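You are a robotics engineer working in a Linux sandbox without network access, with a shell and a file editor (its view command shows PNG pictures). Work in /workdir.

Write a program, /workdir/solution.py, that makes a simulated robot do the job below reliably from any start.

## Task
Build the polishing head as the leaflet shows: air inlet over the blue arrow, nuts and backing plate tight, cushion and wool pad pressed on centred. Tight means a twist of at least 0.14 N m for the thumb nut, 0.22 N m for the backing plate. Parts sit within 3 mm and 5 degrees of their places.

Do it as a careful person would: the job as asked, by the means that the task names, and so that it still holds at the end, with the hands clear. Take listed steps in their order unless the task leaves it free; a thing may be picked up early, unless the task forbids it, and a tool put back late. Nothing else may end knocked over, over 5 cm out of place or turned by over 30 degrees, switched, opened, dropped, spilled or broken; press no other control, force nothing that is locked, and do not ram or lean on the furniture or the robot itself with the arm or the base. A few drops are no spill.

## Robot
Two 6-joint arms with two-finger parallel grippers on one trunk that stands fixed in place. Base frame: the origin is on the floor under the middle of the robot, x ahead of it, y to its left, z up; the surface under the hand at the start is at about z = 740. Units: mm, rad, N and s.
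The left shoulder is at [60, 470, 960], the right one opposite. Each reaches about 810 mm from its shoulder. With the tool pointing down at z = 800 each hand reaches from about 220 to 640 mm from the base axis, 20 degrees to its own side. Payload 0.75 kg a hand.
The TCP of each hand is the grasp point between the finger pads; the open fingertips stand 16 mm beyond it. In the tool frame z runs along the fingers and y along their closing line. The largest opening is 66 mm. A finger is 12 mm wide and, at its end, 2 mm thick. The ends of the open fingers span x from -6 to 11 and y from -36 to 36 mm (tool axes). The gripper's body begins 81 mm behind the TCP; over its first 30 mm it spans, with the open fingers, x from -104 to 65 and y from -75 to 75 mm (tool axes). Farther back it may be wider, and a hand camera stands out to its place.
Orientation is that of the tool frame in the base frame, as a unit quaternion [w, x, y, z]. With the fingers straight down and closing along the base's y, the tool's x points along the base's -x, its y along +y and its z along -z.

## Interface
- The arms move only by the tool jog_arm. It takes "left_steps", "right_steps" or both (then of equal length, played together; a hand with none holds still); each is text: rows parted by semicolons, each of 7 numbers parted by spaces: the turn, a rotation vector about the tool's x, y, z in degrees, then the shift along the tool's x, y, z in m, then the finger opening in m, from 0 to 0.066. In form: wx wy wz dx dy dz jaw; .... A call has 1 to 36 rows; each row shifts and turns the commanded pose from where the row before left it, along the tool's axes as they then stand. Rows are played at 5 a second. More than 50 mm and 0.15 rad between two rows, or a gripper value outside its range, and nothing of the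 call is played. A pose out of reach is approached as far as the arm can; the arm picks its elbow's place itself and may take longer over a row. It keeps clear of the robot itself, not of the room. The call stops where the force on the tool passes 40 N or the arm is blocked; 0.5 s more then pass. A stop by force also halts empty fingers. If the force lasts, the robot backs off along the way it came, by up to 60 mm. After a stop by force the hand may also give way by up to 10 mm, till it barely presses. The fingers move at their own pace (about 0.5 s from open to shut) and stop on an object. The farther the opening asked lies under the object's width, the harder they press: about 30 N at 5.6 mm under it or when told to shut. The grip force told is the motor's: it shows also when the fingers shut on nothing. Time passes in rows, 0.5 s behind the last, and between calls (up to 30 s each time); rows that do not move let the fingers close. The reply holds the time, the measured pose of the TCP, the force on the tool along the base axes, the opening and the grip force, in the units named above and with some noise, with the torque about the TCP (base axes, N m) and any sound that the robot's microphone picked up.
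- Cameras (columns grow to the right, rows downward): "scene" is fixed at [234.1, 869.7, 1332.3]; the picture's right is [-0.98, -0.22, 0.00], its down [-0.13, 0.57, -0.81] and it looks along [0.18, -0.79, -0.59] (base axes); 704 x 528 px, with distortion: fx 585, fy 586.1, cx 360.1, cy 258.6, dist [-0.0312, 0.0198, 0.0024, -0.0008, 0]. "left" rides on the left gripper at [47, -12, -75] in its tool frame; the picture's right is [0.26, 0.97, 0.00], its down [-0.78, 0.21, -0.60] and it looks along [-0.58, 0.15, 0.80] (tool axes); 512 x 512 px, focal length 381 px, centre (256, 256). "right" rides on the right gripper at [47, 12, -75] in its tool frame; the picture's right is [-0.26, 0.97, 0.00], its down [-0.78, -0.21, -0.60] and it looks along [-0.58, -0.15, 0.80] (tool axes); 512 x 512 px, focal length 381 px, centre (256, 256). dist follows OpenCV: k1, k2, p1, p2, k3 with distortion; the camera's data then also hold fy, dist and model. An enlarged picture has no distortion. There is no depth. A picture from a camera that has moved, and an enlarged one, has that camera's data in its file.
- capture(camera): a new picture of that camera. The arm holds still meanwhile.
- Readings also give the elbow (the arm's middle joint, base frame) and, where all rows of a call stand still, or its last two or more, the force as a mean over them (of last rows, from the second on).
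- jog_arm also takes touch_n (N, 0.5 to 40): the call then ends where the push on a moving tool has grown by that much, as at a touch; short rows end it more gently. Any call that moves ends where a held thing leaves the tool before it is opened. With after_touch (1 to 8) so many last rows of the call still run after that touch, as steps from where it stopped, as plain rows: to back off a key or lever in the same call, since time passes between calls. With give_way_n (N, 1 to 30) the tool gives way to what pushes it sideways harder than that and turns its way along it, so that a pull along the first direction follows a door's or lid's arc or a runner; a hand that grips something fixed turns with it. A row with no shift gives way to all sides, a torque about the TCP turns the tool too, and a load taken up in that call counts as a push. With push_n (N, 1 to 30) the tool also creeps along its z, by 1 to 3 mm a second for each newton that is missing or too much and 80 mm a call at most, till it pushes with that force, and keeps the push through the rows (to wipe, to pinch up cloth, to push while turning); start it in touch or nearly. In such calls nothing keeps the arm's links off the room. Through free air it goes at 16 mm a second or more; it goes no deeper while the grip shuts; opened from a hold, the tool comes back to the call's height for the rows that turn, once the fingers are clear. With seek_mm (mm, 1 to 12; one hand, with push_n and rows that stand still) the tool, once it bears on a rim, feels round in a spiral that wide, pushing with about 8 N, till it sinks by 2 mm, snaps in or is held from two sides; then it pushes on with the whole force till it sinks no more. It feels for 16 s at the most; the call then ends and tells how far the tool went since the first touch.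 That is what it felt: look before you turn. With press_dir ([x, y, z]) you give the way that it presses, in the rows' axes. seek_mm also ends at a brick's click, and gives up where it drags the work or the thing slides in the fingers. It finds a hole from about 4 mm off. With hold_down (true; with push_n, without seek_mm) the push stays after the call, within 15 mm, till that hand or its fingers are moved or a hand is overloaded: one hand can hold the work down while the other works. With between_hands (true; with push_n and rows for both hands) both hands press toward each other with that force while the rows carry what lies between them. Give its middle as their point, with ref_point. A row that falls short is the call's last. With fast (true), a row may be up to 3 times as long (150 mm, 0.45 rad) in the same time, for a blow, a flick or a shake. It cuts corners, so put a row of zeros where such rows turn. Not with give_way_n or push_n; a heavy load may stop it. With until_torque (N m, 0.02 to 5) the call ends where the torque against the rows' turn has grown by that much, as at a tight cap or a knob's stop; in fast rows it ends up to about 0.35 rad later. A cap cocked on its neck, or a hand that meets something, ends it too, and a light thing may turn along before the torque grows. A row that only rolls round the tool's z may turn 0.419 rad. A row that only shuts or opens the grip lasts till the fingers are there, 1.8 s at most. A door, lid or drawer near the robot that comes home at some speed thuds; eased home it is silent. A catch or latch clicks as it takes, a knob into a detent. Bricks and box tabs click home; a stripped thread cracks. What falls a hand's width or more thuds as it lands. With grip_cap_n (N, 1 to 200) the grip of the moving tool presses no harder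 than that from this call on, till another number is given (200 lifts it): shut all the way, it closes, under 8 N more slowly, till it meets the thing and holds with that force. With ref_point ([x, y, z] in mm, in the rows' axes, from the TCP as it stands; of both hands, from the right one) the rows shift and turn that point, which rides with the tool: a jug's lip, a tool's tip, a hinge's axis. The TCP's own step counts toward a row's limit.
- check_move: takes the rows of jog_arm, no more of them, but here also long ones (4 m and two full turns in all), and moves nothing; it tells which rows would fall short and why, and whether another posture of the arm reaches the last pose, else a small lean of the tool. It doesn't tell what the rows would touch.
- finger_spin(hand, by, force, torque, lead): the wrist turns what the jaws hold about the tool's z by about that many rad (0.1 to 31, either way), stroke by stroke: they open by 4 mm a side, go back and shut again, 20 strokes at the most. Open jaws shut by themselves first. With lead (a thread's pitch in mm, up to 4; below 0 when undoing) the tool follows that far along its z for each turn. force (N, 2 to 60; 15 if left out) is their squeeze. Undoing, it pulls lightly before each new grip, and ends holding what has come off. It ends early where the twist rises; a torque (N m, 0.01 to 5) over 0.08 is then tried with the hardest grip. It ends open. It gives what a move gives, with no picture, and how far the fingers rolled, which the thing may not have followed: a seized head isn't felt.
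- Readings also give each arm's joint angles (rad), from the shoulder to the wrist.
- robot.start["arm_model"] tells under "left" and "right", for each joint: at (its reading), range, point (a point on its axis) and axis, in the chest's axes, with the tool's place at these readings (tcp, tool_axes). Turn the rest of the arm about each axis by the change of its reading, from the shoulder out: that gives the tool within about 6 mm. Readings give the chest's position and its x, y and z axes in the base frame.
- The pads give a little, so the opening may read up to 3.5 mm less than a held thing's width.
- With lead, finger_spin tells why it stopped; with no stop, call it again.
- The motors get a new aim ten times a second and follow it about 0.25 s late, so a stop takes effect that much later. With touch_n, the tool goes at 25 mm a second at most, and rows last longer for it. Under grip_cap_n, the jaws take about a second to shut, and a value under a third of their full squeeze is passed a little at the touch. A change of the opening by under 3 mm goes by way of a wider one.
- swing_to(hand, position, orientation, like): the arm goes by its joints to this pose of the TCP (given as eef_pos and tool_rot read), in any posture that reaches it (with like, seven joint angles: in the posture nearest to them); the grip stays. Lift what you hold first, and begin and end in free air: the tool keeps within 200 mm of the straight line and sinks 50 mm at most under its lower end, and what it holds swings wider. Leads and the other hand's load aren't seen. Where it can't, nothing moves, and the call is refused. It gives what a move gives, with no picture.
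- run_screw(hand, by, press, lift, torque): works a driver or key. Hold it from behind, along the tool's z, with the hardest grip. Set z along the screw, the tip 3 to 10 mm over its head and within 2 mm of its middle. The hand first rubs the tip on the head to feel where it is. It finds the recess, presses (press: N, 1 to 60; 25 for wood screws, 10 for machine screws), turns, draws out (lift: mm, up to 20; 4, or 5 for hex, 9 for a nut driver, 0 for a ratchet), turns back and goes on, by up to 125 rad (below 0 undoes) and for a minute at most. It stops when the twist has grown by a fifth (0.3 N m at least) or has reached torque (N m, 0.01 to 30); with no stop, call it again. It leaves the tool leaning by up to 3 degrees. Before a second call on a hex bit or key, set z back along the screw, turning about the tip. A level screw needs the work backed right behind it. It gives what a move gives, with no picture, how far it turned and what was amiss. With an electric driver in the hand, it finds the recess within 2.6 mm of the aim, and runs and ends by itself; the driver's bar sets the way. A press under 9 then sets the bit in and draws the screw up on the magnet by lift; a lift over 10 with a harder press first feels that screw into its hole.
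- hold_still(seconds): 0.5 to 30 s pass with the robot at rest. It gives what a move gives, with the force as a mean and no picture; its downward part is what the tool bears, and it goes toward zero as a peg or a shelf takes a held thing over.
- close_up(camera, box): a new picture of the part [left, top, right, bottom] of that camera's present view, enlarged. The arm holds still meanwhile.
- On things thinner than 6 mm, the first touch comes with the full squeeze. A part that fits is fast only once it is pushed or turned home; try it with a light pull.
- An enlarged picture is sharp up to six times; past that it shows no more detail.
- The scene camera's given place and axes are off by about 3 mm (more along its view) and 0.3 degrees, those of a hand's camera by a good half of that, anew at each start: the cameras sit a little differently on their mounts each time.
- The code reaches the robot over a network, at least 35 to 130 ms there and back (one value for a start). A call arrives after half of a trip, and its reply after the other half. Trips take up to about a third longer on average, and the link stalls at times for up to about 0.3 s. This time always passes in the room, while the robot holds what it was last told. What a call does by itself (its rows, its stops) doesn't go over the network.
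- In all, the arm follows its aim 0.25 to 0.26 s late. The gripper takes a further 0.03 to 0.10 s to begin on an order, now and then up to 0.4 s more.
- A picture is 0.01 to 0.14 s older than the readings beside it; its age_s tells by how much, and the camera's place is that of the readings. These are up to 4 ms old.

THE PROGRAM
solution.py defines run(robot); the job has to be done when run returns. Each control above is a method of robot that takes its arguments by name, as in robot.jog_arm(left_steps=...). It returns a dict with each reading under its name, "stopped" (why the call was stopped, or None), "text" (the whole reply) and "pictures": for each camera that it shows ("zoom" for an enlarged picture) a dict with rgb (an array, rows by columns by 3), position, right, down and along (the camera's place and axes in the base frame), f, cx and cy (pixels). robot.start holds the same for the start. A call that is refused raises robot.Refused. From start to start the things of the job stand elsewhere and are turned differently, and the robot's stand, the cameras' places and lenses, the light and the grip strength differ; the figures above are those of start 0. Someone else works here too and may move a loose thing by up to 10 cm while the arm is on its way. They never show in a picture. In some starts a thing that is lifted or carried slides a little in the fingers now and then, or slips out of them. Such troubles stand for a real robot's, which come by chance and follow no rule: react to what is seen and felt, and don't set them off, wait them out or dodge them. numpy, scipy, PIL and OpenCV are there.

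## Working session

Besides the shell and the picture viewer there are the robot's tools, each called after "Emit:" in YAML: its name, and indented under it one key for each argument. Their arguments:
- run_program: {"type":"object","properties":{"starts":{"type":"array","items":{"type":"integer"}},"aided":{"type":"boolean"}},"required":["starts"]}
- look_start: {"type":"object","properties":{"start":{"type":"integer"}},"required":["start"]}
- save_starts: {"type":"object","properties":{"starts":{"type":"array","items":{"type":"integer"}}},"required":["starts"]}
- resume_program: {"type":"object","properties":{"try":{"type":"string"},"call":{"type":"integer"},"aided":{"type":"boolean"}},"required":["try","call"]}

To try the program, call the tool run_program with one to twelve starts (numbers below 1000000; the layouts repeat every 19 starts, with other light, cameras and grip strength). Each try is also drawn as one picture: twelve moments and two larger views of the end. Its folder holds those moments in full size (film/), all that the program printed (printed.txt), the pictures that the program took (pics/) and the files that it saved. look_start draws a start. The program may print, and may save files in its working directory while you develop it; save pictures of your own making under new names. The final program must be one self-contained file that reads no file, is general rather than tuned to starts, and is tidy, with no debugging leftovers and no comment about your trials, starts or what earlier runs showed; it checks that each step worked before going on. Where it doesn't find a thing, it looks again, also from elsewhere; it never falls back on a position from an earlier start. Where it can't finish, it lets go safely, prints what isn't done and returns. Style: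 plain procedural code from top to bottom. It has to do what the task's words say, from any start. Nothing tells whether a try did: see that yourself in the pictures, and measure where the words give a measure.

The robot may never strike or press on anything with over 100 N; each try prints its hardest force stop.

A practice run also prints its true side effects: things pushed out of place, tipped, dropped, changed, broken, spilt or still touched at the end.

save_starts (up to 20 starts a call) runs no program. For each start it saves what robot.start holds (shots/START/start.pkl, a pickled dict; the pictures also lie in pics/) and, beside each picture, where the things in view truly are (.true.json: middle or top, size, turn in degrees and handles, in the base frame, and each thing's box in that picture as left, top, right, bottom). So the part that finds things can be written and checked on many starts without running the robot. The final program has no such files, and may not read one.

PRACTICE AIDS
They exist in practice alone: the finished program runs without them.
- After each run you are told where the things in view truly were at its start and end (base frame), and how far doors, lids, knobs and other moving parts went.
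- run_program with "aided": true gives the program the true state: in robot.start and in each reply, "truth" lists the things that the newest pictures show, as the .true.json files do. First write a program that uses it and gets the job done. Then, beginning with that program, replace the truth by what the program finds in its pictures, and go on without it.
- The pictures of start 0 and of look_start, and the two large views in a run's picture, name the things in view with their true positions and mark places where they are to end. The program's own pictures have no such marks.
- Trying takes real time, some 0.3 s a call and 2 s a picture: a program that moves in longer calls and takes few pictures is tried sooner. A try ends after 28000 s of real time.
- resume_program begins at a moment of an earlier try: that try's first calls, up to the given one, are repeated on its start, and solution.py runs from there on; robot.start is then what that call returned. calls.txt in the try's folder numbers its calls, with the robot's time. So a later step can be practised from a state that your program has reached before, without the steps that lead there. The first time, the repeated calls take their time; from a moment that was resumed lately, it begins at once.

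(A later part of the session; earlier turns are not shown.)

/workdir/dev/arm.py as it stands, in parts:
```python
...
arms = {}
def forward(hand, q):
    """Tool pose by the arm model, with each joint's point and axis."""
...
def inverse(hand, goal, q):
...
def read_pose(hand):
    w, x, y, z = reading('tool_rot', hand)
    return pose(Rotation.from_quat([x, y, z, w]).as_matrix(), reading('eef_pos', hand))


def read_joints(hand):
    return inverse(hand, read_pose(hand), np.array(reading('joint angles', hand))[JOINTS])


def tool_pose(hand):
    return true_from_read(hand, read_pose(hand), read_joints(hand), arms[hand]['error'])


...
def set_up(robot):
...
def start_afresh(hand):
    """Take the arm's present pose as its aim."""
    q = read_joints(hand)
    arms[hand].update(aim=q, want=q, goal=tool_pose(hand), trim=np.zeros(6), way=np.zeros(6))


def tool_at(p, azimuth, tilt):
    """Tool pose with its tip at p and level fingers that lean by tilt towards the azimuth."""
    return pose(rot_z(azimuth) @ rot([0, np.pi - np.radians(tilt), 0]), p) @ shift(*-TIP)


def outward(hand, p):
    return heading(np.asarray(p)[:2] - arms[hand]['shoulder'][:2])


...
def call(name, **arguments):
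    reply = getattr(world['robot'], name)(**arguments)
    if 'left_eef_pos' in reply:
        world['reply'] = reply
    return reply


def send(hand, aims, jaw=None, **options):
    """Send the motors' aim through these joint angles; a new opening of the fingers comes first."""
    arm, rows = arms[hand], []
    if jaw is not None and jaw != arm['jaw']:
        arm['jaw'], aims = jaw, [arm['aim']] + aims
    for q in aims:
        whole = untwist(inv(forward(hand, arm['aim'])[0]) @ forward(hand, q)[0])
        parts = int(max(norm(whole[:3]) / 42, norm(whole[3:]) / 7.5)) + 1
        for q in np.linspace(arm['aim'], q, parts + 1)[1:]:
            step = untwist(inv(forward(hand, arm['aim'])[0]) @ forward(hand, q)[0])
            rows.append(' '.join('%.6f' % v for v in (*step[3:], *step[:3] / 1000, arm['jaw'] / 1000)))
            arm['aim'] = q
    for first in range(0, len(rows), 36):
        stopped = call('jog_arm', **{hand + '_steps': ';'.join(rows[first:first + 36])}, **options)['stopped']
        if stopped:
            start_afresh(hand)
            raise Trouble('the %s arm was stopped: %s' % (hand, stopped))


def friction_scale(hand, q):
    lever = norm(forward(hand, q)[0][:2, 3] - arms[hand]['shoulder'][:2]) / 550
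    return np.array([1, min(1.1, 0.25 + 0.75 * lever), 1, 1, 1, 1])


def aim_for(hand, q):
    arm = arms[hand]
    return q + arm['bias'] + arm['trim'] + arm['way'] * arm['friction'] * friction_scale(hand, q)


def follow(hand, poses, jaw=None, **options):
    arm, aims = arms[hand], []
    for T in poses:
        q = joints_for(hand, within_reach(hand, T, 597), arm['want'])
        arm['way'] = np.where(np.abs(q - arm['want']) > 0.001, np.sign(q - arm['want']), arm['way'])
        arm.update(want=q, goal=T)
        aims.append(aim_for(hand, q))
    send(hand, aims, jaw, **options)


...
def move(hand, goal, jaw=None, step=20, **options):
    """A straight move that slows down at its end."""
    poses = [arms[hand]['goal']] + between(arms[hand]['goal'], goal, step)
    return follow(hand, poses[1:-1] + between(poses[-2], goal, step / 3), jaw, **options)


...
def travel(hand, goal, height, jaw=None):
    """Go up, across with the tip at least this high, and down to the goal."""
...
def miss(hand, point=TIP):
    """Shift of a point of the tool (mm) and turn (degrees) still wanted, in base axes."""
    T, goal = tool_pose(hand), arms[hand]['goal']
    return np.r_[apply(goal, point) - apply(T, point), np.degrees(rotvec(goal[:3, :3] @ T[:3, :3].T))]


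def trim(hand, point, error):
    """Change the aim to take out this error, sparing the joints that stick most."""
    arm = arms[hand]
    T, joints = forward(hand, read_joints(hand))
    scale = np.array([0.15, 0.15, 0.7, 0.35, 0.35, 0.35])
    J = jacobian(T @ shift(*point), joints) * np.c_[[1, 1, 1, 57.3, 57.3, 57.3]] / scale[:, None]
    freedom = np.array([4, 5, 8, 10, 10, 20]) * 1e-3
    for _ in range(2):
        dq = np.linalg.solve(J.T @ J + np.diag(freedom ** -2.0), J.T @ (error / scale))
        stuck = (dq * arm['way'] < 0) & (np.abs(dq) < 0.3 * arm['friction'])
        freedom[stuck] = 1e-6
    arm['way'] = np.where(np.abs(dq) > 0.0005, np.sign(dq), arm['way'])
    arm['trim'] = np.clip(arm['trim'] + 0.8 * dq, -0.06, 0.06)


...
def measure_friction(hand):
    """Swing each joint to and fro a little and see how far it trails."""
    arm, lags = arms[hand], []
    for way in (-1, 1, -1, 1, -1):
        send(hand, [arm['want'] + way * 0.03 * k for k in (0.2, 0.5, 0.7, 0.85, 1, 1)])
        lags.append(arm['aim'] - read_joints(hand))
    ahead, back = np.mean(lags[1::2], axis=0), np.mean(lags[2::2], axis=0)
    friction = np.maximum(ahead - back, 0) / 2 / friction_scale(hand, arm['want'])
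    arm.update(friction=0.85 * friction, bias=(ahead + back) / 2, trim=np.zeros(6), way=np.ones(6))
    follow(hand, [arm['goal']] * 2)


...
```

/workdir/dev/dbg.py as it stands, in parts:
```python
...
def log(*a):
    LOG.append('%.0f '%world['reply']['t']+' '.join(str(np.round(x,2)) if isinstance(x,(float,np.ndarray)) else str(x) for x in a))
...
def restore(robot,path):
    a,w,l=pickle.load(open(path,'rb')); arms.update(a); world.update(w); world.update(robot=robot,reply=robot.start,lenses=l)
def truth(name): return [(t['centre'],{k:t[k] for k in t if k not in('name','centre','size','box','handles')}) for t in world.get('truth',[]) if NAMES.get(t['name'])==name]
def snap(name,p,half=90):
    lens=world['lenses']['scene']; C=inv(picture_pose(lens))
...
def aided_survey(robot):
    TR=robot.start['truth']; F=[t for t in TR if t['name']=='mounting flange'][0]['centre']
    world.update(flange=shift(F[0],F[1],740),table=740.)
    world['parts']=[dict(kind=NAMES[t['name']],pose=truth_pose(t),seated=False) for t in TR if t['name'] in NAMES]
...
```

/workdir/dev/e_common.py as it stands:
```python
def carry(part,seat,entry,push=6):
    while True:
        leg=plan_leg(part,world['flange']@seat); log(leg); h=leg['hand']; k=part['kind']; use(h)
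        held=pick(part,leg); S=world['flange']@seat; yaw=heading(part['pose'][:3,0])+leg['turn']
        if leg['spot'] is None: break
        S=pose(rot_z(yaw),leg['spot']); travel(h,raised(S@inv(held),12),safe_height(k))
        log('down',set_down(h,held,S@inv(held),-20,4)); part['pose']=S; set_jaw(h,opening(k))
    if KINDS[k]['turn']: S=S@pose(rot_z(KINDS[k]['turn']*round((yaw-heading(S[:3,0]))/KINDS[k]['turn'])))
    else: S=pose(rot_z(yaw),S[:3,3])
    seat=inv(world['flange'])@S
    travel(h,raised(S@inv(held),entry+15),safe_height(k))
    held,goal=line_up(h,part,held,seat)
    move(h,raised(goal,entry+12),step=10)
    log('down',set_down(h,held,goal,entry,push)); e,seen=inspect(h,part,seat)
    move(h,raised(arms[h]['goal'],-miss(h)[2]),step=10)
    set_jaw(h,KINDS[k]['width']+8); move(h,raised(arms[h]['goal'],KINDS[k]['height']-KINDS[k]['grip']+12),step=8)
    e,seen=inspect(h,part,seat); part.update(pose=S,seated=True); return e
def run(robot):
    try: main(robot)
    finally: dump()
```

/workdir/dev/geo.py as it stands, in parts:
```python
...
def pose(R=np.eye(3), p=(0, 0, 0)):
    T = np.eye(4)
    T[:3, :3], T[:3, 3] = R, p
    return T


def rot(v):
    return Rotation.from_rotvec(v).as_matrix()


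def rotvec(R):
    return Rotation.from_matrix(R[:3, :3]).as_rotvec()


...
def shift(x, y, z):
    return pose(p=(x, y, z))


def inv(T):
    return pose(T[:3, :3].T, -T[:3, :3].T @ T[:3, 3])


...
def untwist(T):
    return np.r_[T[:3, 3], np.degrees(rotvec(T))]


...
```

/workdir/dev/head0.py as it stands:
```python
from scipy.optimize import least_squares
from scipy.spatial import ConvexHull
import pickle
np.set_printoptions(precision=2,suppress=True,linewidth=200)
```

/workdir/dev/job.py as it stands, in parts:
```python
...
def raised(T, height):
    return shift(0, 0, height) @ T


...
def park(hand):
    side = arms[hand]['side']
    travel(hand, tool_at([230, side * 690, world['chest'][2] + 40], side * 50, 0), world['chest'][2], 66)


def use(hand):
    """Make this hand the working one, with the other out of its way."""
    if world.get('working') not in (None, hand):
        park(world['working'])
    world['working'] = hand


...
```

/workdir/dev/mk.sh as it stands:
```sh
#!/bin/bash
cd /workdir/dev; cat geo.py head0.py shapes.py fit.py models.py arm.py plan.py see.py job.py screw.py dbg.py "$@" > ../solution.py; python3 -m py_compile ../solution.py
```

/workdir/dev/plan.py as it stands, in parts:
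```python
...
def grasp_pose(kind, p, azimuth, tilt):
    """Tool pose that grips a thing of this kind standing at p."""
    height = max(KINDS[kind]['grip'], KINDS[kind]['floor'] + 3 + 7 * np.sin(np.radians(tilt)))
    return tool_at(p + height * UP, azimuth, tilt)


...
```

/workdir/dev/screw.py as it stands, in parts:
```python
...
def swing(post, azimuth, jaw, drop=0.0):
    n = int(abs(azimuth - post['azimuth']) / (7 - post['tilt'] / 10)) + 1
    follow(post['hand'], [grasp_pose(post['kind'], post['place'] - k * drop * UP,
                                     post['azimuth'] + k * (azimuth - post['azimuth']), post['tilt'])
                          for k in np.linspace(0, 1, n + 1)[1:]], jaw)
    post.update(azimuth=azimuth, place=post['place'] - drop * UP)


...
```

View /workdir/runs/016_start4/film.png

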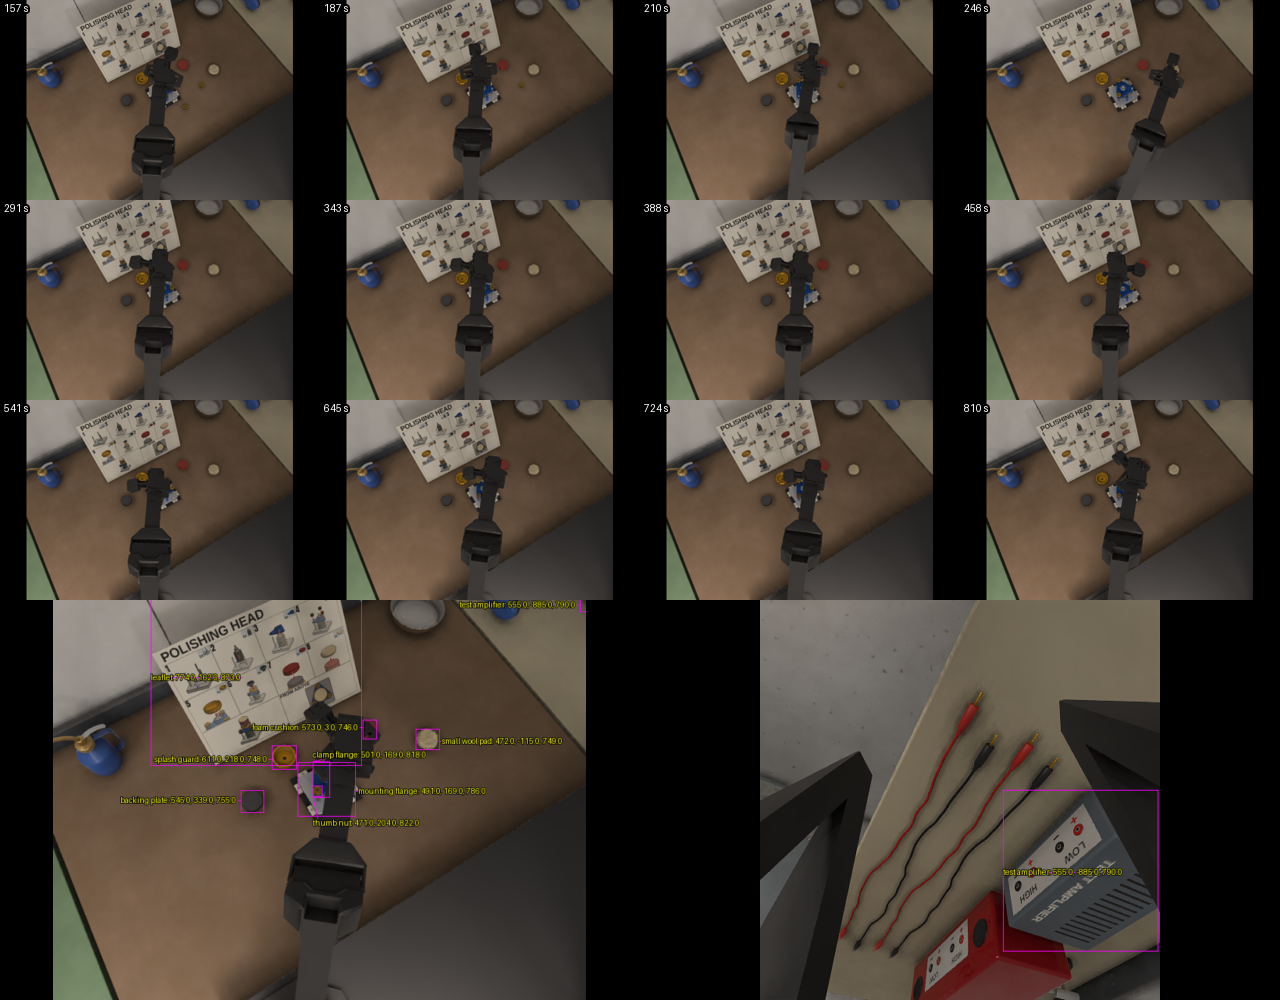

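```bash
cd /workdir/dev; cat > e13.py <<'E'
def main(robot):
    set_up(robot); aided_survey(robot); h='left'; arm=arms[h]
    park('right')
    travel(h,tool_at([470,135,900],outward(h,[470,135])+90,0),900)
    measure_friction(h); log('friction',1000*arm['friction'],1000*arm['bias'])
    # convention
    for rows in (['0 0 8 0.006 0 0 0.03']*22,['0 0 -8 -0.006 0 0 0.03']*22):
        A=read_pose(h); call('jog_arm',left_steps=';'.join(rows)); B=read_pose(h); d=np.array([float(v) for v in rows[0].split()])
        a=pose(rot(np.radians(d[:3])),1000*d[3:6]); b=pose(rot(np.radians(d[:3])))@shift(*1000*d[3:6])
        log('conv',untwist(inv(A)@B),'shift first',untwist(np.linalg.matrix_power(a,22))[:3],'turn first',untwist(np.linalg.matrix_power(b,22))[:3])
        arm['aim']=inverse(h,forward(h,arm['aim'])[0]@np.linalg.matrix_power(a,22),read_joints(h))
    follow(h,[arm['goal']]*3)
    for tilt in (0,24):
        post=dict(hand=h,kind='nut',tilt=tilt,start=outward(h,[470,135])+90,place=np.array([470,135,895.])); post['azimuth']=post['start']
        move(h,grasp_pose('nut',post['place'],post['start'],tilt))
        for k in range(8):
            for az,jaw in((post['start']-180,20),(post['start'],26)):
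                swing(post,az,jaw); log('t',tilt,miss(h)[:3],1000*(arm['aim']-read_joints(h)),arm['way'])
E
./mk.sh e_common.py e13.py
```

```text
(no output)
```

Emit:
run_program:
  starts: [4]
  aided: true

```text
start 4: the program ran to its end; ended at 298 s after 61 calls; force stops 0; side effects: none; picture: runs/017_start4/film.png
truly, at the start (base frame, mm): air motor middle [346.0, 194.0, 788.0], turned 13.0 degrees; clamp flange middle [421.0, 434.0, 749.0], turned -58.0 degrees; splash guard middle [611.0, 218.0, 748.0], turned -133.0 degrees; thumb nut middle [381.0, 115.0, 747.0], turned -173.0 degrees; thumb nut middle [567.0, 81.0, 747.0], turned -134.0 degrees; thumb nut middle [431.0, -15.0, 747.0], turned -107.0 degrees; backing plate middle [545.0, 339.0, 755.0], turned -9.0 degrees; foam cushion middle [573.0, 3.0, 746.0], turned 57.0 degrees; small wool pad middle [472.0, -115.0, 749.0], turned 2.0 degrees; mounting flange middle [490.0, 170.0, 786.0], turned -90.0 degrees
truly, at the end (base frame, mm): air motor middle [346.0, 194.0, 788.0], turned 13.0 degrees; clamp flange middle [421.0, 434.0, 749.0], turned -58.0 degrees; splash guard middle [611.0, 218.0, 748.0], turned -133.0 degrees; thumb nut middle [381.0, 115.0, 747.0], turned -173.0 degrees; thumb nut middle [567.0, 81.0, 747.0], turned -134.0 degrees; backing plate middle [545.0, 339.0, 755.0], turned -9.0 degrees; small wool pad middle [472.0, -115.0, 749.0], turned 2.0 degrees; mounting flange middle [490.0, 170.0, 786.0], turned -90.0 degrees; leaflet middle [774.0, 162.0, 873.0], turned -91.0 degrees; test amplifier middle [555.0, -885.0, 790.0], turned -90.0 degrees
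```

```bash
cd /workdir; cut -c1-200 runs/017_start4/log.txt
```

```text
19 friction [ 2.2  13.05  6.41  2.25  1.72  2.01] [  0.17 -18.02   9.55   0.79  -9.24   1.22]
24 conv [ 12.31  87.59   8.44  -0.34   2.59 175.52] shift first [ 8.99 85.49  0.  ] turn first [-3.   85.91  0.  ]
29 conv [  -7.55   83.85   -9.11    0.01   -1.58 -175.48] shift first [-8.99 85.49  0.  ] turn first [ 3.   85.91  0.  ]
37 t 0 [-0.2   0.79  0.87] [  1.85 -33.46  18.01   2.07  -9.43  -4.16] [ 1. -1.  1.  1. -1. -1.]
44 t 0 [0.18 3.18 0.59] [ -1.5  -40.2   31.     0.55 -17.51   2.7 ] [ 1. -1.  1.  1. -1.  1.]
50 t 0 [-1.17  1.01  1.1 ] [  3.45 -38.23  25.82   0.2  -13.31  -2.32] [ 1. -1.  1.  1. -1. -1.]
56 t 0 [-0.06  3.77  0.01] [ -2.83 -41.49  35.31   2.4  -19.65   1.15] [ 1. -1.  1.  1. -1.  1.]
63 t 0 [-2.36  1.23  0.12] [  3.43 -38.95  30.4    3.01 -13.68  -2.7 ] [ 1. -1.  1.  1. -1. -1.]
70 t 0 [-1.03  4.41  0.44] [ -1.5  -46.01  42.    -0.35 -20.9    5.47] [ 1. -1.  1.  1. -1.  1.]
76 t 0 [-2.59  1.62  0.74] [  4.26 -44.5   38.3    0.18 -19.54  -1.53] [ 1. -1.  1.  1. -1. -1.]
82 t 0 [-2.04  4.42  0.06] [ -0.31 -49.3   49.2   -0.38 -24.82   6.65] [ 1. -1.  1.  1. -1.  1.]
88 t 0 [-3.8   2.45  0.69] [  4.83 -49.25  47.07  -0.63 -21.74  -5.34] [ 1. -1.  1.  1. -1. -1.]
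95 t 0 [-2.33  5.21  0.88] [ -1.12 -53.01  53.14  -0.38 -25.04   7.65] [ 1. -1.  1.  1. -1.  1.]
101 t 0 [-4.6   2.84  0.51] [  4.91 -54.73  57.55   0.17 -28.56  -0.9 ] [ 1. -1.  1.  1. -1. -1.]
108 t 0 [-3.67  5.69  0.13] [ -1.32 -59.52  67.47   2.34 -33.8    5.32] [ 1. -1.  1.  1. -1.  1.]
114 t 0 [-5.34  3.25  0.13] [  4.78 -55.74  60.66   1.21 -28.    -5.62] [ 1. -1.  1.  1. -1. -1.]
121 t 0 [-5.1   6.05  0.26] [  0.54 -62.14  71.77   0.54 -31.88   7.38] [ 1. -1.  1.  1. -1.  1.]
127 t 0 [-5.96  4.07  0.06] [  4.36 -60.15  68.88   1.16 -31.81  -1.57] [ 1. -1.  1.  1. -1. -1.]
135 t 0 [-5.15  5.44  0.35] [  1.88 -63.26  73.48  -0.43 -35.15   8.81] [ 1. -1.  1.  1. -1.  1.]
146 t 24 [-8.46  3.13 -1.31] [  5.02 -36.75  65.82  -0.06 -29.27 -13.12] [ 1.  1. -1. -1.  1. -1.]
157 t 24 [-6.31  5.19 -0.71] [  0.58 -35.23  61.05   1.82 -25.91  24.97] [-1.  1. -1.  1.  1.  1.]
166 t 24 [-7.65  2.53 -1.63] [  5.32 -31.45  57.15  -0.4  -25.79 -14.06] [ 1.  1. -1. -1.  1. -1.]
176 t 24 [-6.55  5.12  0.39] [  0.74 -32.99  53.17   2.84 -17.34  17.46] [-1.  1. -1.  1.  1.  1.]
186 t 24 [-6.68  4.04 -0.14] [  3.13 -35.22  58.03  -3.6  -25.53 -10.7 ] [ 1.  1. -1. -1.  1. -1.]
197 t 24 [-6.1   4.57  0.57] [  1.07 -34.12  54.66   1.9  -21.8   18.91] [-1.  1. -1.  1.  1.  1.]
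206 t 24 [-7.08  3.16  1.95] [  5.2  -31.1   43.43  -4.76 -11.58  -7.89] [ 1.  1. -1. -1.  1. -1.]
217 t 24 [-5.8   4.5   1.66] [  1.08 -29.65  43.19   1.4  -11.26  17.12] [-1.  1. -1.  1.  1.  1.]
226 t 24 [-7.41  2.55  1.66] [  4.01 -32.76  49.21   2.12 -16.81 -13.65] [ 1.  1. -1. -1.  1. -1.]
237 t 24 [-5.63  3.84  3.23] [  0.27 -27.13  32.23   5.48  -2.94  12.31] [-1.  1. -1.  1.  1.  1.]
247 t 24 [-6.9   2.03  3.51] [  7.08 -32.05  39.53  -5.33 -11.05  -2.95] [ 1.  1. -1. -1.  1. -1.]
257 t 24 [-6.11  3.2   4.24] [  2.85 -24.73  25.39   2.86   4.58   8.12] [-1.  1. -1.  1.  1.  1.]
267 t 24 [-6.41  1.9   4.8 ] [  6.15 -30.07  32.07  -3.75  -5.01   1.11] [ 1.  1. -1. -1.  1. -1.]
277 t 24 [-5.31  3.55  5.63] [  2.4  -28.11  27.52  -0.26   1.95  13.79] [-1.  1. -1.  1.  1.  1.]
287 t 24 [-6.43  1.04  5.4 ] [  5.92 -27.54  26.69   0.57  -1.1   -0.08] [ 1.  1. -1. -1.  1. -1.]
298 t 24 [-5.12  3.2   6.01] [  1.67 -28.06  25.39   2.16   2.12  12.28] [-1.  1. -1.  1.  1.  1.]
```

```bash
cd /workdir; sed -n '12,14p' runs/017_start4/calls.txt | cut -c1-500; sed -n '20p' runs/017_start4/calls.txt | cut -c1-700; ls runs/017_start4
```

```text
12 30.9 s jog_arm
13 37.1 s jog_arm
14 43.7 s jog_arm
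20 82.3 s jog_arm
calls.txt
film
film.png
log.txt
pics
printed.txt
solution.py
```

```bash
cd /workdir/dev; cat > e13.py <<'E'
def main(robot):
    set_up(robot); aided_survey(robot); h='left'; arm=arms[h]
    park('right')
    travel(h,tool_at([440,165,900],outward(h,[440,165]),0),900)
    def test(pre,row,n,post):
        call('jog_arm',left_steps=';'.join([pre]*6)); call('jog_arm',left_steps='0 0 0 0 0 0 0.03'); A=read_pose(h)
        for _ in range(n): call('jog_arm',left_steps=';'.join([row]*36))
        B=read_pose(h); log(row,'want',36*n*np.array([float(v) for v in row.split()[:6]])[[3,4,5,0,1,2]]*[1000,1000,1000,1,1,1],'got',untwist(inv(A)@B))
    test('0 0 0 0 0.002 0 0.03','0 0 0 0 0.00004 0 0.03',6,0)
    test('0 0 0 0 0.002 0 0.03','0 0 0 0 0.00014 0 0.03',4,0)
    test('0 0 0 0 -0.004 0 0.03','0 0 0 0 -0.00036 0 0.03',3,0)
    test('0 0 1 0 0 0 0.03','0 0 0.04 0 0 0 0.03',3,0)
    test('0 0 1 0 0 0 0.03','0 0 0.014 0 0 0 0.03',4,0)
    test('0 0 -1 0 0 0 0.03','0 0 -0.14 0 0 0 0.03',2,0)
E
./mk.sh e_common.py e13.py
```

```text
(no output)
```

Emit:
run_program:
  starts: [4]
  aided: true

```text
start 4: the program ran to its end; ended at 194 s after 36 calls; force stops 0; side effects: none; picture: runs/018_start4/film.png
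truly, at the start (base frame, mm): air motor middle [346.0, 194.0, 788.0], turned 13.0 degrees; clamp flange middle [421.0, 434.0, 749.0], turned -58.0 degrees; splash guard middle [611.0, 218.0, 748.0], turned -133.0 degrees; thumb nut middle [381.0, 115.0, 747.0], turned -173.0 degrees; thumb nut middle [567.0, 81.0, 747.0], turned -134.0 degrees; thumb nut middle [431.0, -15.0, 747.0], turned -107.0 degrees; backing plate middle [545.0, 339.0, 755.0], turned -9.0 degrees; foam cushion middle [573.0, 3.0, 746.0], turned 57.0 degrees; small wool pad middle [472.0, -115.0, 749.0], turned 2.0 degrees; mounting flange middle [490.0, 170.0, 786.0], turned -90.0 degrees
truly, at the end (base frame, mm): air motor middle [346.0, 194.0, 788.0], turned 13.0 degrees; clamp flange middle [421.0, 434.0, 749.0], turned -58.0 degrees; splash guard middle [611.0, 218.0, 748.0], turned -133.0 degrees; thumb nut middle [381.0, 115.0, 747.0], turned -173.0 degrees; thumb nut middle [567.0, 81.0, 747.0], turned -134.0 degrees; thumb nut middle [431.0, -15.0, 747.0], turned -107.0 degrees; backing plate middle [545.0, 339.0, 755.0], turned -9.0 degrees; small wool pad middle [472.0, -115.0, 749.0], turned 2.0 degrees; mounting flange middle [490.0, 170.0, 786.0], turned -90.0 degrees; leaflet middle [774.0, 162.0, 873.0], turned -91.0 degrees; test amplifier middle [555.0, -885.0, 790.0], turned -90.0 degrees
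```

```bash
cd /workdir; cut -c1-200 runs/018_start4/log.txt
```

```text
57 0 0 0 0 0.00004 0 0.03 want [0.   8.64 0.   0.   0.   0.  ] got [-1.53  1.25  1.63 -0.   -0.   -0.11]
90 0 0 0 0 0.00014 0 0.03 want [ 0.   20.16  0.    0.    0.    0.  ] got [ 0.17 14.38 -0.14  0.    0.    0.  ]
116 0 0 0 0 -0.00036 0 0.03 want [  0.   -38.88   0.     0.     0.     0.  ] got [  0.94 -42.58   0.31   0.     0.     0.  ]
142 0 0 0.04 0 0 0 0.03 want [0.   0.   0.   0.   0.   4.32] got [-1.91 -0.09  0.23 -0.1  -0.32  4.62]
176 0 0 0.014 0 0 0 0.03 want [0.   0.   0.   0.   0.   2.02] got [ 0.4  -0.72  1.19  0.27  0.24  1.69]
194 0 0 -0.14 0 0 0 0.03 want [  0.     0.     0.     0.     0.   -10.08] got [ 0.33 -0.25  0.19  0.09  0.09 -9.86]
```

```bash
cd /workdir/dev; python3 - <<'E'
s=open('arm.py').read()
old=s[s.index("        for q in np.linspace(arm['aim'], q, parts + 1)[1:]:"):s.index("    for first in range(0, len(rows), 36):")]
new='''        for q in np.linspace(arm['aim'], q, parts + 1)[1:]:
            step = inv(arm['commanded']) @ forward(hand, q)[0]
            turn, stride = rotvec(step).round(4), step[:3, 3].round(1)  # rows are played to this fineness
            rows.append(' '.join('%.6f' % v for v in (*np.degrees(turn), *stride / 1000, arm['jaw'] / 1000)))
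            arm.update(aim=q, commanded=arm['commanded'] @ pose(rot(turn), stride))
'''
s=s.replace(old,new)
s=s.replace("arms[hand].update(aim=q, want=q, goal=tool_pose(hand), trim=np.zeros(6), way=np.zeros(6))",
"arms[hand].update(aim=q, want=q, commanded=forward(hand, q)[0], goal=tool_pose(hand),\n                      trim=np.zeros(6), way=np.zeros(6))")
open('arm.py','w').write(s)
s=open('dbg.py').read()
s=s.replace("lenses=l)\n","lenses=l)\n    for h in arms: arms[h].setdefault('commanded',forward(h,arms[h]['aim'])[0])\n")
open('dbg.py','w').write(s)
E
cat > e13.py <<'E'
def main(robot):
    set_up(robot); aided_survey(robot); h='left'; arm=arms[h]
    park('right')
    travel(h,tool_at([470,135,900],outward(h,[470,135])+90,0),900)
    measure_friction(h); log('friction',1000*arm['friction'],1000*arm['bias'])
    def show(*a): log(*a,miss(h)[:3],1000*(arm['aim']-read_joints(h)),arm['way'])
    for tilt,P in ((0,[470,135,845.]),(4,[530,170,845.]),(24,[470,135,845.]),(36,[530,20,845.])):
        span=180 if tilt<30 else 28
        post=dict(hand=h,kind='nut',tilt=tilt,start=outward(h,P)+span/2,place=np.array(P)); post['azimuth']=post['start']
        travel(h,grasp_pose('nut',post['place'],post['start'],tilt),870); show('arrive')
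        for k in range(3):
            for az,jaw in((post['start']-span,20),(post['start'],26)):
                swing(post,az,jaw); show('t',tilt)
        for k in range(4): call('hold_still',seconds=2); show('hold')
        for k in range(6): move(h,raised(arm['goal'],2),step=30); show('up')
        for k in range(6): move(h,raised(arm['goal'],-2),step=30); show('dn')
E
./mk.sh e_common.py e13.py
```

```text
(no output)
```

Emit:
run_program:
  starts: [4]
  aided: true

```text
start 4: the program ran to its end; ended at 267 s after 106 calls; force stops 0; side effects: none; picture: runs/019_start4/film.png
truly, at the start (base frame, mm): air motor middle [346.0, 194.0, 788.0], turned 13.0 degrees; clamp flange middle [421.0, 434.0, 749.0], turned -58.0 degrees; splash guard middle [611.0, 218.0, 748.0], turned -133.0 degrees; thumb nut middle [381.0, 115.0, 747.0], turned -173.0 degrees; thumb nut middle [567.0, 81.0, 747.0], turned -134.0 degrees; thumb nut middle [431.0, -15.0, 747.0], turned -107.0 degrees; backing plate middle [545.0, 339.0, 755.0], turned -9.0 degrees; foam cushion middle [573.0, 3.0, 746.0], turned 57.0 degrees; small wool pad middle [472.0, -115.0, 749.0], turned 2.0 degrees; mounting flange middle [490.0, 170.0, 786.0], turned -90.0 degrees
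truly, at the end (base frame, mm): air motor middle [346.0, 194.0, 788.0], turned 13.0 degrees; clamp flange middle [421.0, 434.0, 749.0], turned -58.0 degrees; splash guard middle [611.0, 218.0, 748.0], turned -133.0 degrees; thumb nut middle [381.0, 115.0, 747.0], turned -173.0 degrees; thumb nut middle [567.0, 81.0, 747.0], turned -134.0 degrees; backing plate middle [545.0, 339.0, 755.0], turned -9.0 degrees; foam cushion middle [573.0, 3.0, 746.0], turned 57.0 degrees; small wool pad middle [472.0, -115.0, 749.0], turned 2.0 degrees; mounting flange middle [490.0, 170.0, 786.0], turned -90.0 degrees; leaflet middle [774.0, 162.0, 873.0], turned -91.0 degrees; test amplifier middle [555.0, -885.0, 790.0], turned -90.0 degrees
```

```bash
cd /workdir; cut -c1-200 runs/019_start4/log.txt
```

```text
19 friction [ 1.26 12.09  7.84  4.43  1.38  1.39] [  0.02 -17.19   5.44   1.18  -8.03  -1.  ]
20 arrive [-0.09  1.18 -3.06] [  0.96  -0.6   15.27   2.23 -10.58  -0.62] [ 1.  1.  1.  1. -1.  1.]
27 t 0 [ 0.59 -0.41  0.81] [  2.3  -27.05   7.08   2.66  -4.84  -7.9 ] [ 1. -1.  1.  1. -1. -1.]
33 t 0 [1.54 1.75 0.61] [ -2.12 -30.05  13.26   3.05  -9.02   3.22] [ 1. -1.  1.  1. -1.  1.]
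39 t 0 [ 0.02 -0.21  0.73] [  3.1  -31.33  15.27   1.62 -11.4   -5.03] [ 1. -1.  1.  1. -1. -1.]
46 t 0 [1.36 2.04 1.71] [ -2.33 -32.55  14.02   3.05  -7.28   3.02] [ 1. -1.  1.  1. -1.  1.]
52 t 0 [ 0.53 -0.5   1.81] [  3.26 -28.8    6.82   0.73  -3.68  -4.61] [ 1. -1.  1.  1. -1. -1.]
59 t 0 [1.96 2.13 1.9 ] [ -3.19 -31.17  10.82   3.07  -5.45   2.16] [ 1. -1.  1.  1. -1.  1.]
61 hold [2.14 1.86 1.39] [ -2.66 -27.9    6.54   2.16  -2.65   2.94] [ 1. -1.  1.  1. -1.  1.]
64 hold [2.33 1.77 0.78] [ -2.75 -26.42   5.91   2.16  -3.51   2.85] [ 1. -1.  1.  1. -1.  1.]
66 hold [2.32 1.68 0.38] [ -2.62 -25.74   6.06   2.19  -4.31   0.31] [ 1. -1.  1.  1. -1.  1.]
69 hold [ 2.41  1.38 -0.02] [ -2.29 -24.28   4.79   2.18  -4.5    0.63] [ 1. -1.  1.  1. -1.  1.]
70 up [ 0.98  2.89 -3.24] [ -2.83 -25.08   1.82   2.28  -9.2    0.04] [ 1. -1. -1.  1.  1.  1.]
70 up [ 0.77  3.1  -2.03] [ -2.88 -27.59   2.21   2.28  -7.1   -0.03] [ 1. -1. -1.  1.  1.  1.]
71 up [ 1.03  2.71 -0.95] [ -1.5  -30.03   2.89  -0.59  -8.9    2.05] [ 1. -1. -1.  1.  1.  1.]
72 up [ 0.68  2.52 -0.64] [ -1.53 -30.24   2.21   1.28  -7.15   1.55] [ 1. -1. -1.  1.  1.  1.]
73 up [0.91 2.21 0.95] [ -0.97 -32.66   1.14   0.3   -6.34   2.33] [ 1. -1. -1.  1.  1.  1.]
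74 up [1.2  2.01 1.05] [ -1.36 -32.91   1.24   1.21  -8.01   1.7 ] [ 1. -1. -1.  1.  1.  1.]
74 dn [ 0.99  2.03 -0.75] [ -0.79  -6.63  18.27   0.28 -12.95   4.31] [ 1.  1.  1.  1. -1.  1.]
75 dn [ 0.65  1.96 -1.75] [-0.32 -2.63 14.41  0.35 -8.61  2.99] [ 1.  1.  1.  1. -1.  1.]
76 dn [ 1.3   1.5  -1.47] [-0.77 -1.29 11.02  1.25 -8.34  2.34] [ 1.  1.  1.  1. -1.  1.]
77 dn [ 0.9   1.82 -2.76] [ -0.4   -0.4   13.84   0.31 -10.24   4.76] [ 1.  1.  1.  1. -1.  1.]
78 dn [ 1.13  1.7  -3.18] [ -0.49   1.07  12.58   0.31 -10.43   4.69] [ 1.  1.  1.  1. -1.  1.]
78 dn [ 0.95  1.88 -3.57] [ -0.55   0.56  14.9    0.31 -12.23   4.65] [ 1.  1.  1.  1. -1.  1.]
80 arrive [-1.49 -1.72 -2.16] [ 1.53 -0.63 12.54  0.18 -9.09 -1.04] [-1.  1.  1. -1. -1.  1.]
87 t 4 [-1.34  2.15 -2.8 ] [-1.79 -4.39  6.13  1.62 -6.74 -3.04] [-1.  1. -1.  1.  1. -1.]
94 t 4 [-1.83  0.38 -2.22] [ 0.92 -4.8   4.91  1.05 -7.59  0.37] [ 1.  1. -1. -1.  1.  1.]
101 t 4 [-0.79  2.34 -2.41] [-2.3  -5.8   7.44  0.92 -9.34 -3.53] [-1.  1. -1.  1.  1. -1.]
108 t 4 [-2.62  0.33 -2.99] [ 1.52  0.45 -2.43  1.86  1.86  4.88] [ 1.  1. -1. -1.  1.  1.]
115 t 4 [-1.16  1.96 -2.31] [-1.93 -0.64 -2.61  2.28  0.99 -2.82] [-1.  1. -1.  1.  1. -1.]
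122 t 4 [-1.7  -0.   -2.53] [ 2.05 -3.95  4.44 -0.8  -8.79  1.85] [ 1.  1. -1. -1.  1.  1.]
125 hold [-1.81  0.2  -2.62] [ 1.85 -4.86  6.47 -0.81 -9.92  1.73] [ 1.  1. -1. -1.  1.  1.]
127 hold [-2.01  0.4  -2.71] [  1.75  -6.19   9.3   -0.82 -11.43   1.74] [ 1.  1. -1. -1.  1.  1.]
130 hold [-2.11  0.5  -2.91] [  1.7   -6.75  11.03  -0.83 -12.6    1.78] [ 1.  1. -1. -1.  1.  1.]
132 hold [-2.32  0.8  -2.9 ] [  1.45  -8.44  14.2   -0.85 -14.09   1.64] [ 1.  1. -1. -1.  1.  1.]
133 up [-2.13  0.81 -1.8 ] [  1.25 -33.21  10.9   -0.8  -10.59   1.2 ] [ 1. -1. -1. -1.  1.  1.]
134 up [-1.72  0.47 -0.81] [  0.64 -35.25  11.31   1.07 -12.58   0.35] [ 1. -1. -1. -1.  1.  1.]
135 up [-1.75  0.49 -0.51] [  0.64 -35.72  11.15   1.07 -11.97   0.34] [ 1. -1. -1. -1.  1.  1.]
136 up [-1.68  0.61 -0.11] [  0.4  -36.18  10.65   1.07 -11.11  -1.7 ] [ 1. -1. -1. -1.  1.  1.]
137 up [-1.8   0.72  1.  ] [  0.35 -37.84  10.06   1.08  -8.86  -1.89] [ 1. -1. -1. -1.  1.  1.]
137 up [-0.96  0.11  2.67] [  0.75 -36.72   2.3    0.25  -4.91  -1.74] [ 1. -1. -1. -1.  1.  1.]
138 dn [-0.19 -0.66  2.64] [  0.43 -10.65  15.09   2.11  -9.89  -2.3 ] [ 1.  1.  1. -1. -1.  1.]
139 dn [ 0.24 -0.69  2.62] [ 0.03 -8.78 11.6   2.14 -8.29 -2.87] [ 1.  1.  1. -1. -1.  1.]
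140 dn [-0.07 -0.47  1.03] [  0.36  -7.52  14.67   1.18 -10.8   -2.17] [ 1.  1.  1. -1. -1.  1.]
141 dn [-0.17 -0.45 -0.17] [  0.79  -5.1   14.21   0.24 -10.93  -1.56] [ 1.  1.  1. -1. -1.  1.]
142 dn [-0.16 -0.57  0.12] [ 0.64 -2.15  7.6   1.19 -4.6  -2.26] [ 1.  1.  1. -1. -1.  1.]
142 dn [-0.35 -0.48 -0.87] [ 0.69 -2.3  11.27  1.15 -8.1  -1.97] [ 1.  1.  1. -1. -1.  1.]
145 arrive [ 0.25  2.05 -3.17] [-1.74  1.83 11.45 -2.6  -5.11  6.13] [ 1.  1.  1. -1. -1.  1.]
154 t 24 [-1.52  0.05 -2.46] [ 1.71  2.53 -7.14 -1.61  2.22 -4.31] [ 1.  1. -1. -1.  1. -1.]
165 t 24 [ 0.22  1.97 -2.06] [-2.63 -0.2  -3.22  2.27 -1.84  6.58] [-1.  1. -1.  1.  1.  1.]
174 t 24 [-2.   -0.19 -1.65] [ 2.04 -1.3  -2.5   0.09 -0.64 -2.45] [ 1.  1. -1. -1.  1. -1.]
185 t 24 [ 0.22  1.87 -1.86] [-2.43 -0.39 -3.5   2.08 -1.65  4.83] [-1.  1. -1.  1.  1.  1.]
194 t 24 [-1.64 -0.09 -2.55] [ 0.95  1.91 -4.86  1.61  0.28 -3.91] [ 1.  1. -1. -1.  1. -1.]
205 t 24 [-0.17  2.19 -2.06] [-3.43  1.62 -7.27  5.74  3.86  0.53] [-1.  1. -1.  1.  1.  1.]
207 hold [-0.27  2.3  -2.15] [-3.34  0.9  -5.54  5.4   2.64 -0.68] [-1.  1. -1.  1.  1.  1.]
210 hold [-0.48  2.42 -2.24] [-3.    1.74 -6.56  5.09  4.86 -0.75] [-1.  1. -1.  1.  1.  1.]
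212 hold [-0.68  2.52 -2.24] [-2.9   0.45 -4.21  5.1   3.37 -2.85] [-1.  1. -1.  1.  1.  1.]
215 hold [-0.85  2.44 -2.13] [-1.85 -0.18 -2.89  3.14  2.81 -1.05] [-1.  1. -1.  1.  1.  1.]
216 up [ 0.01  1.11 -0.88] [ -2.41 -26.77  -2.89   5.29  -3.44   0.34] [-1. -1. -1.  1.  1. -1.]
217 up [0.24 1.01 0.22] [ -2.1  -29.17  -1.97   3.82  -4.25   0.87] [-1. -1. -1.  1.  1. -1.]
217 up [-0.43  1.56 -0.05] [ -2.35 -30.26   0.75   5.25  -3.56   0.5 ] [-1. -1. -1.  1.  1. -1.]
218 up [-0.5   1.77  0.87] [ -2.   -34.14   5.1    3.64  -6.13   1.88] [-1. -1. -1.  1.  1. -1.]
219 up [-0.57  1.61  0.67] [ -2.26 -32.08   1.59   5.39  -3.21  -2.4 ] [-1. -1. -1.  1.  1. -1.]
220 up [-0.23  1.2   2.16] [ -1.67 -33.16  -1.24   4.06  -1.13  -0.04] [-1. -1. -1.  1.  1. -1.]
221 dn [ 1.8  -0.39  4.17] [-1.53 -5.78  0.87  1.7   0.55  0.44] [-1.  1.  1.  1. -1.  1.]
221 dn [ 1.81 -0.72  2.06] [-1.34 -4.08  4.77  1.66 -6.4   3.24] [-1.  1.  1.  1. -1.  1.]
222 dn [1.33 0.11 0.48] [-2.63 -2.22  6.35  4.21 -5.79  0.09] [-1.  1.  1.  1. -1.  1.]
223 dn [ 1.14 -0.01 -0.82] [-2.35 -1.09  8.66  4.31 -9.06  0.86] [-1.  1.  1.  1. -1.  1.]
224 dn [ 1.03  0.33 -1.71] [-2.1   2.23  6.18  3.2  -5.61  1.71] [-1.  1.  1.  1. -1.  1.]
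224 dn [ 0.65  0.62 -2.2 ] [-1.91  1.01 10.18  2.99 -8.07  3.03] [-1.  1.  1.  1. -1.  1.]
228 arrive [ 0.36  0.12 -2.11] [-1.31  0.96 11.02 -5.68 -9.18  5.44] [-1.  1.  1. -1. -1.  1.]
231 t 36 [-0.17  0.34 -1.81] [-1.89 -0.13 -4.8   6.09 -2.74 -0.02] [-1.  1. -1.  1.  1. -1.]
235 t 36 [-0.62 -0.36 -1.94] [ 2.33  2.03 -9.93  0.88  2.81  3.1 ] [ 1.  1. -1. -1.  1.  1.]
238 t 36 [-0.45  0.07 -1.91] [ -4.09   1.07  -6.3   20.03   0.65 -15.28] [-1.  1. -1.  1.  1. -1.]
241 t 36 [-0.2   0.02 -1.83] [ 0.87  0.7  -6.95  2.31 -1.62 -5.07] [ 1.  1. -1. -1.  1.  1.]
244 t 36 [ 0.22  0.47 -1.99] [ -4.18  -0.04  -2.67  17.1   -6.01 -12.9 ] [-1.  1. -1.  1.  1. -1.]
247 t 36 [-0.32 -0.58 -1.66] [  1.45   2.46 -11.73   5.32   2.8   -7.44] [ 1.  1. -1. -1.  1.  1.]
250 hold [-0.87 -0.49 -1.95] [  1.3    1.69 -10.01   8.84   2.7   -7.15] [ 1.  1. -1. -1.  1.  1.]
253 hold [-0.97 -0.19 -2.14] [ 1.05  0.87 -7.78  8.45  1.27 -6.78] [ 1.  1. -1. -1.  1.  1.]
255 hold [-1.08  0.02 -2.23] [ 0.93  0.2  -6.16  8.15  0.34 -6.46] [ 1.  1. -1. -1.  1.  1.]
258 hold [-1.18  0.12 -2.23] [ 0.94 -0.33 -5.17  7.94 -0.1  -6.2 ] [ 1.  1. -1. -1.  1.  1.]
258 up [ 0.39  0.69 -0.96] [  0.74 -30.76   2.89  -0.42 -12.82   7.72] [ 1. -1. -1.  1.  1. -1.]
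259 up [0.6  1.03 0.74] [  0.93 -32.78   0.5   -2.23  -7.16   9.77] [ 1. -1. -1.  1.  1. -1.]
260 up [0.81 0.79 2.55] [  0.4  -35.51   0.16   0.73  -7.2    5.04] [ 1. -1. -1.  1.  1. -1.]
261 up [0.79 0.92 2.66] [  0.27 -36.07   0.82   0.81  -7.34   4.89] [ 1. -1. -1.  1.  1. -1.]
262 up [0.87 1.04 2.78] [ -0.   -36.66   1.8    0.72  -8.43   4.31] [ 1. -1. -1.  1.  1. -1.]
262 up [0.99 0.56 3.68] [  1.07 -36.89  -0.13  -2.54  -7.38   9.04] [ 1. -1. -1.  1.  1. -1.]
263 dn [ 1.25 -0.5   3.51] [ 0.42 -5.8   6.14 -1.36 -4.18  1.56] [ 1.  1.  1. -1. -1.  1.]
264 dn [ 1.39 -0.92  2.61] [ 1.13 -3.83  6.42 -4.97 -7.52  5.25] [ 1.  1.  1. -1. -1.  1.]
265 dn [ 0.92 -0.4   0.2 ] [ 0.37 -1.41  8.56 -1.54 -8.66  3.5 ] [ 1.  1.  1. -1. -1.  1.]
266 dn [ 0.91 -0.08 -0.91] [ 0.26  0.6   7.71 -2.05 -7.11  3.58] [ 1.  1.  1. -1. -1.  1.]
266 dn [ 0.7  -0.14 -2.33] [ 0.95  3.89  5.25 -2.94 -4.4   5.02] [ 1.  1.  1. -1. -1.  1.]
267 dn [ 0.86 -0.19 -2.03] [ 1.14  3.    6.93 -5.84 -7.09  7.  ] [ 1.  1.  1. -1. -1.  1.]
```

```bash
cd /workdir/dev; python3 - <<'E'
s=open('arm.py').read()
s=s.replace("trim=np.zeros(6), way=np.zeros(6))","trim=np.zeros(6), way=np.zeros(6), drag=np.zeros(6))")
s=s.replace('''    return q + arm['bias'] + arm['trim'] + arm['way'] * arm['friction'] * friction_scale(hand, q)
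''','''    lead = (0.72 * arm['way'] + 0.28 * arm['drag']) * arm['friction'] * friction_scale(hand, q)
    return q + arm['bias'] + arm['trim'] + lead


def note_turning(arm, dq):
    """Most of a joint's friction changes sides at once, the rest as it goes on."""
    arm['way'] = np.where(np.abs(dq) > 0.0006, np.sign(dq), arm['way'])
    arm['drag'] = np.sign(dq) + (arm['drag'] - np.sign(dq)) * np.exp(-np.abs(dq) / 0.01)
''')
s=s.replace("        arm['way'] = np.where(np.abs(q - arm['want']) > 0.001, np.sign(q - arm['want']), arm['way'])\n","        note_turning(arm, q - arm['want'])\n")
s=s.replace("    arm['way'] = np.where(np.abs(dq) > 0.0005, np.sign(dq), arm['way'])\n","    note_turning(arm, dq)\n")
s=s.replace("way * 0.03 * k for k in (0.2, 0.5, 0.7, 0.85, 1, 1)]","way * 0.05 * k for k in (-0.4, 0.1, 0.5, 0.75, 0.9, 1)]")
s=s.replace("    arm.update(friction=0.85 * friction, bias=(ahead + back) / 2, trim=np.zeros(6), way=np.ones(6))\n    follow(hand, [arm['goal']] * 2)",
"    arm.update(friction=np.minimum(0.95 * friction, [0.006, 0.03, 0.015, 0.003, 0.003, 0.004]),\n               bias=(ahead + back) / 2, trim=np.zeros(6), way=np.ones(6), drag=np.ones(6))\n    log('friction', 1000 * friction, 1000 * arm['bias'])\n    follow(hand, [arm['goal']] * 2)")
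open('arm.py','w').write(s)
s=open('dbg.py').read()
s=s.replace("for h in arms: arms[h].setdefault('commanded',forward(h,arms[h]['aim'])[0])","for h in arms: arms[h].setdefault('commanded',forward(h,arms[h]['aim'])[0]); arms[h].setdefault('drag',arms[h]['way']*1.)")
open('dbg.py','w').write(s)
E
cat > e13.py <<'E'
def main(robot):
    set_up(robot); aided_survey(robot)
    for h,sg in (('left',1),('right',-1)):
        arm=arms[h]; use(h)
        if sg==1: park('right')
        travel(h,tool_at([440,sg*165,900],outward(h,[440,sg*165]),10),900)
        measure_friction(h)
        def show(*a): log(*a,miss(h)[:3],1000*(arm['aim']-read_joints(h)),arm['way'])
        for tilt,P in ((0,[470,sg*135,865.]),(0,[350,sg*300,865.]),(36,[530,sg*20,865.])):
            span=180 if tilt<30 else 28
            post=dict(hand=h,kind='nut',tilt=tilt,start=outward(h,P)+span/2,place=np.array(P)); post['azimuth']=post['start']
            travel(h,grasp_pose('nut',post['place'],post['start'],tilt),900); show('arrive')
            for k in range(2):
                for az,jaw in((post['start']-span,20),(post['start'],26)):
                    swing(post,az,jaw); show('t',tilt)
            for k in range(4): move(h,raised(arm['goal'],3),step=30); show('up')
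            for k in range(4): move(h,raised(arm['goal'],-3),step=30); show('dn')
E
./mk.sh e_common.py e13.py
```

```text
(no output)
```

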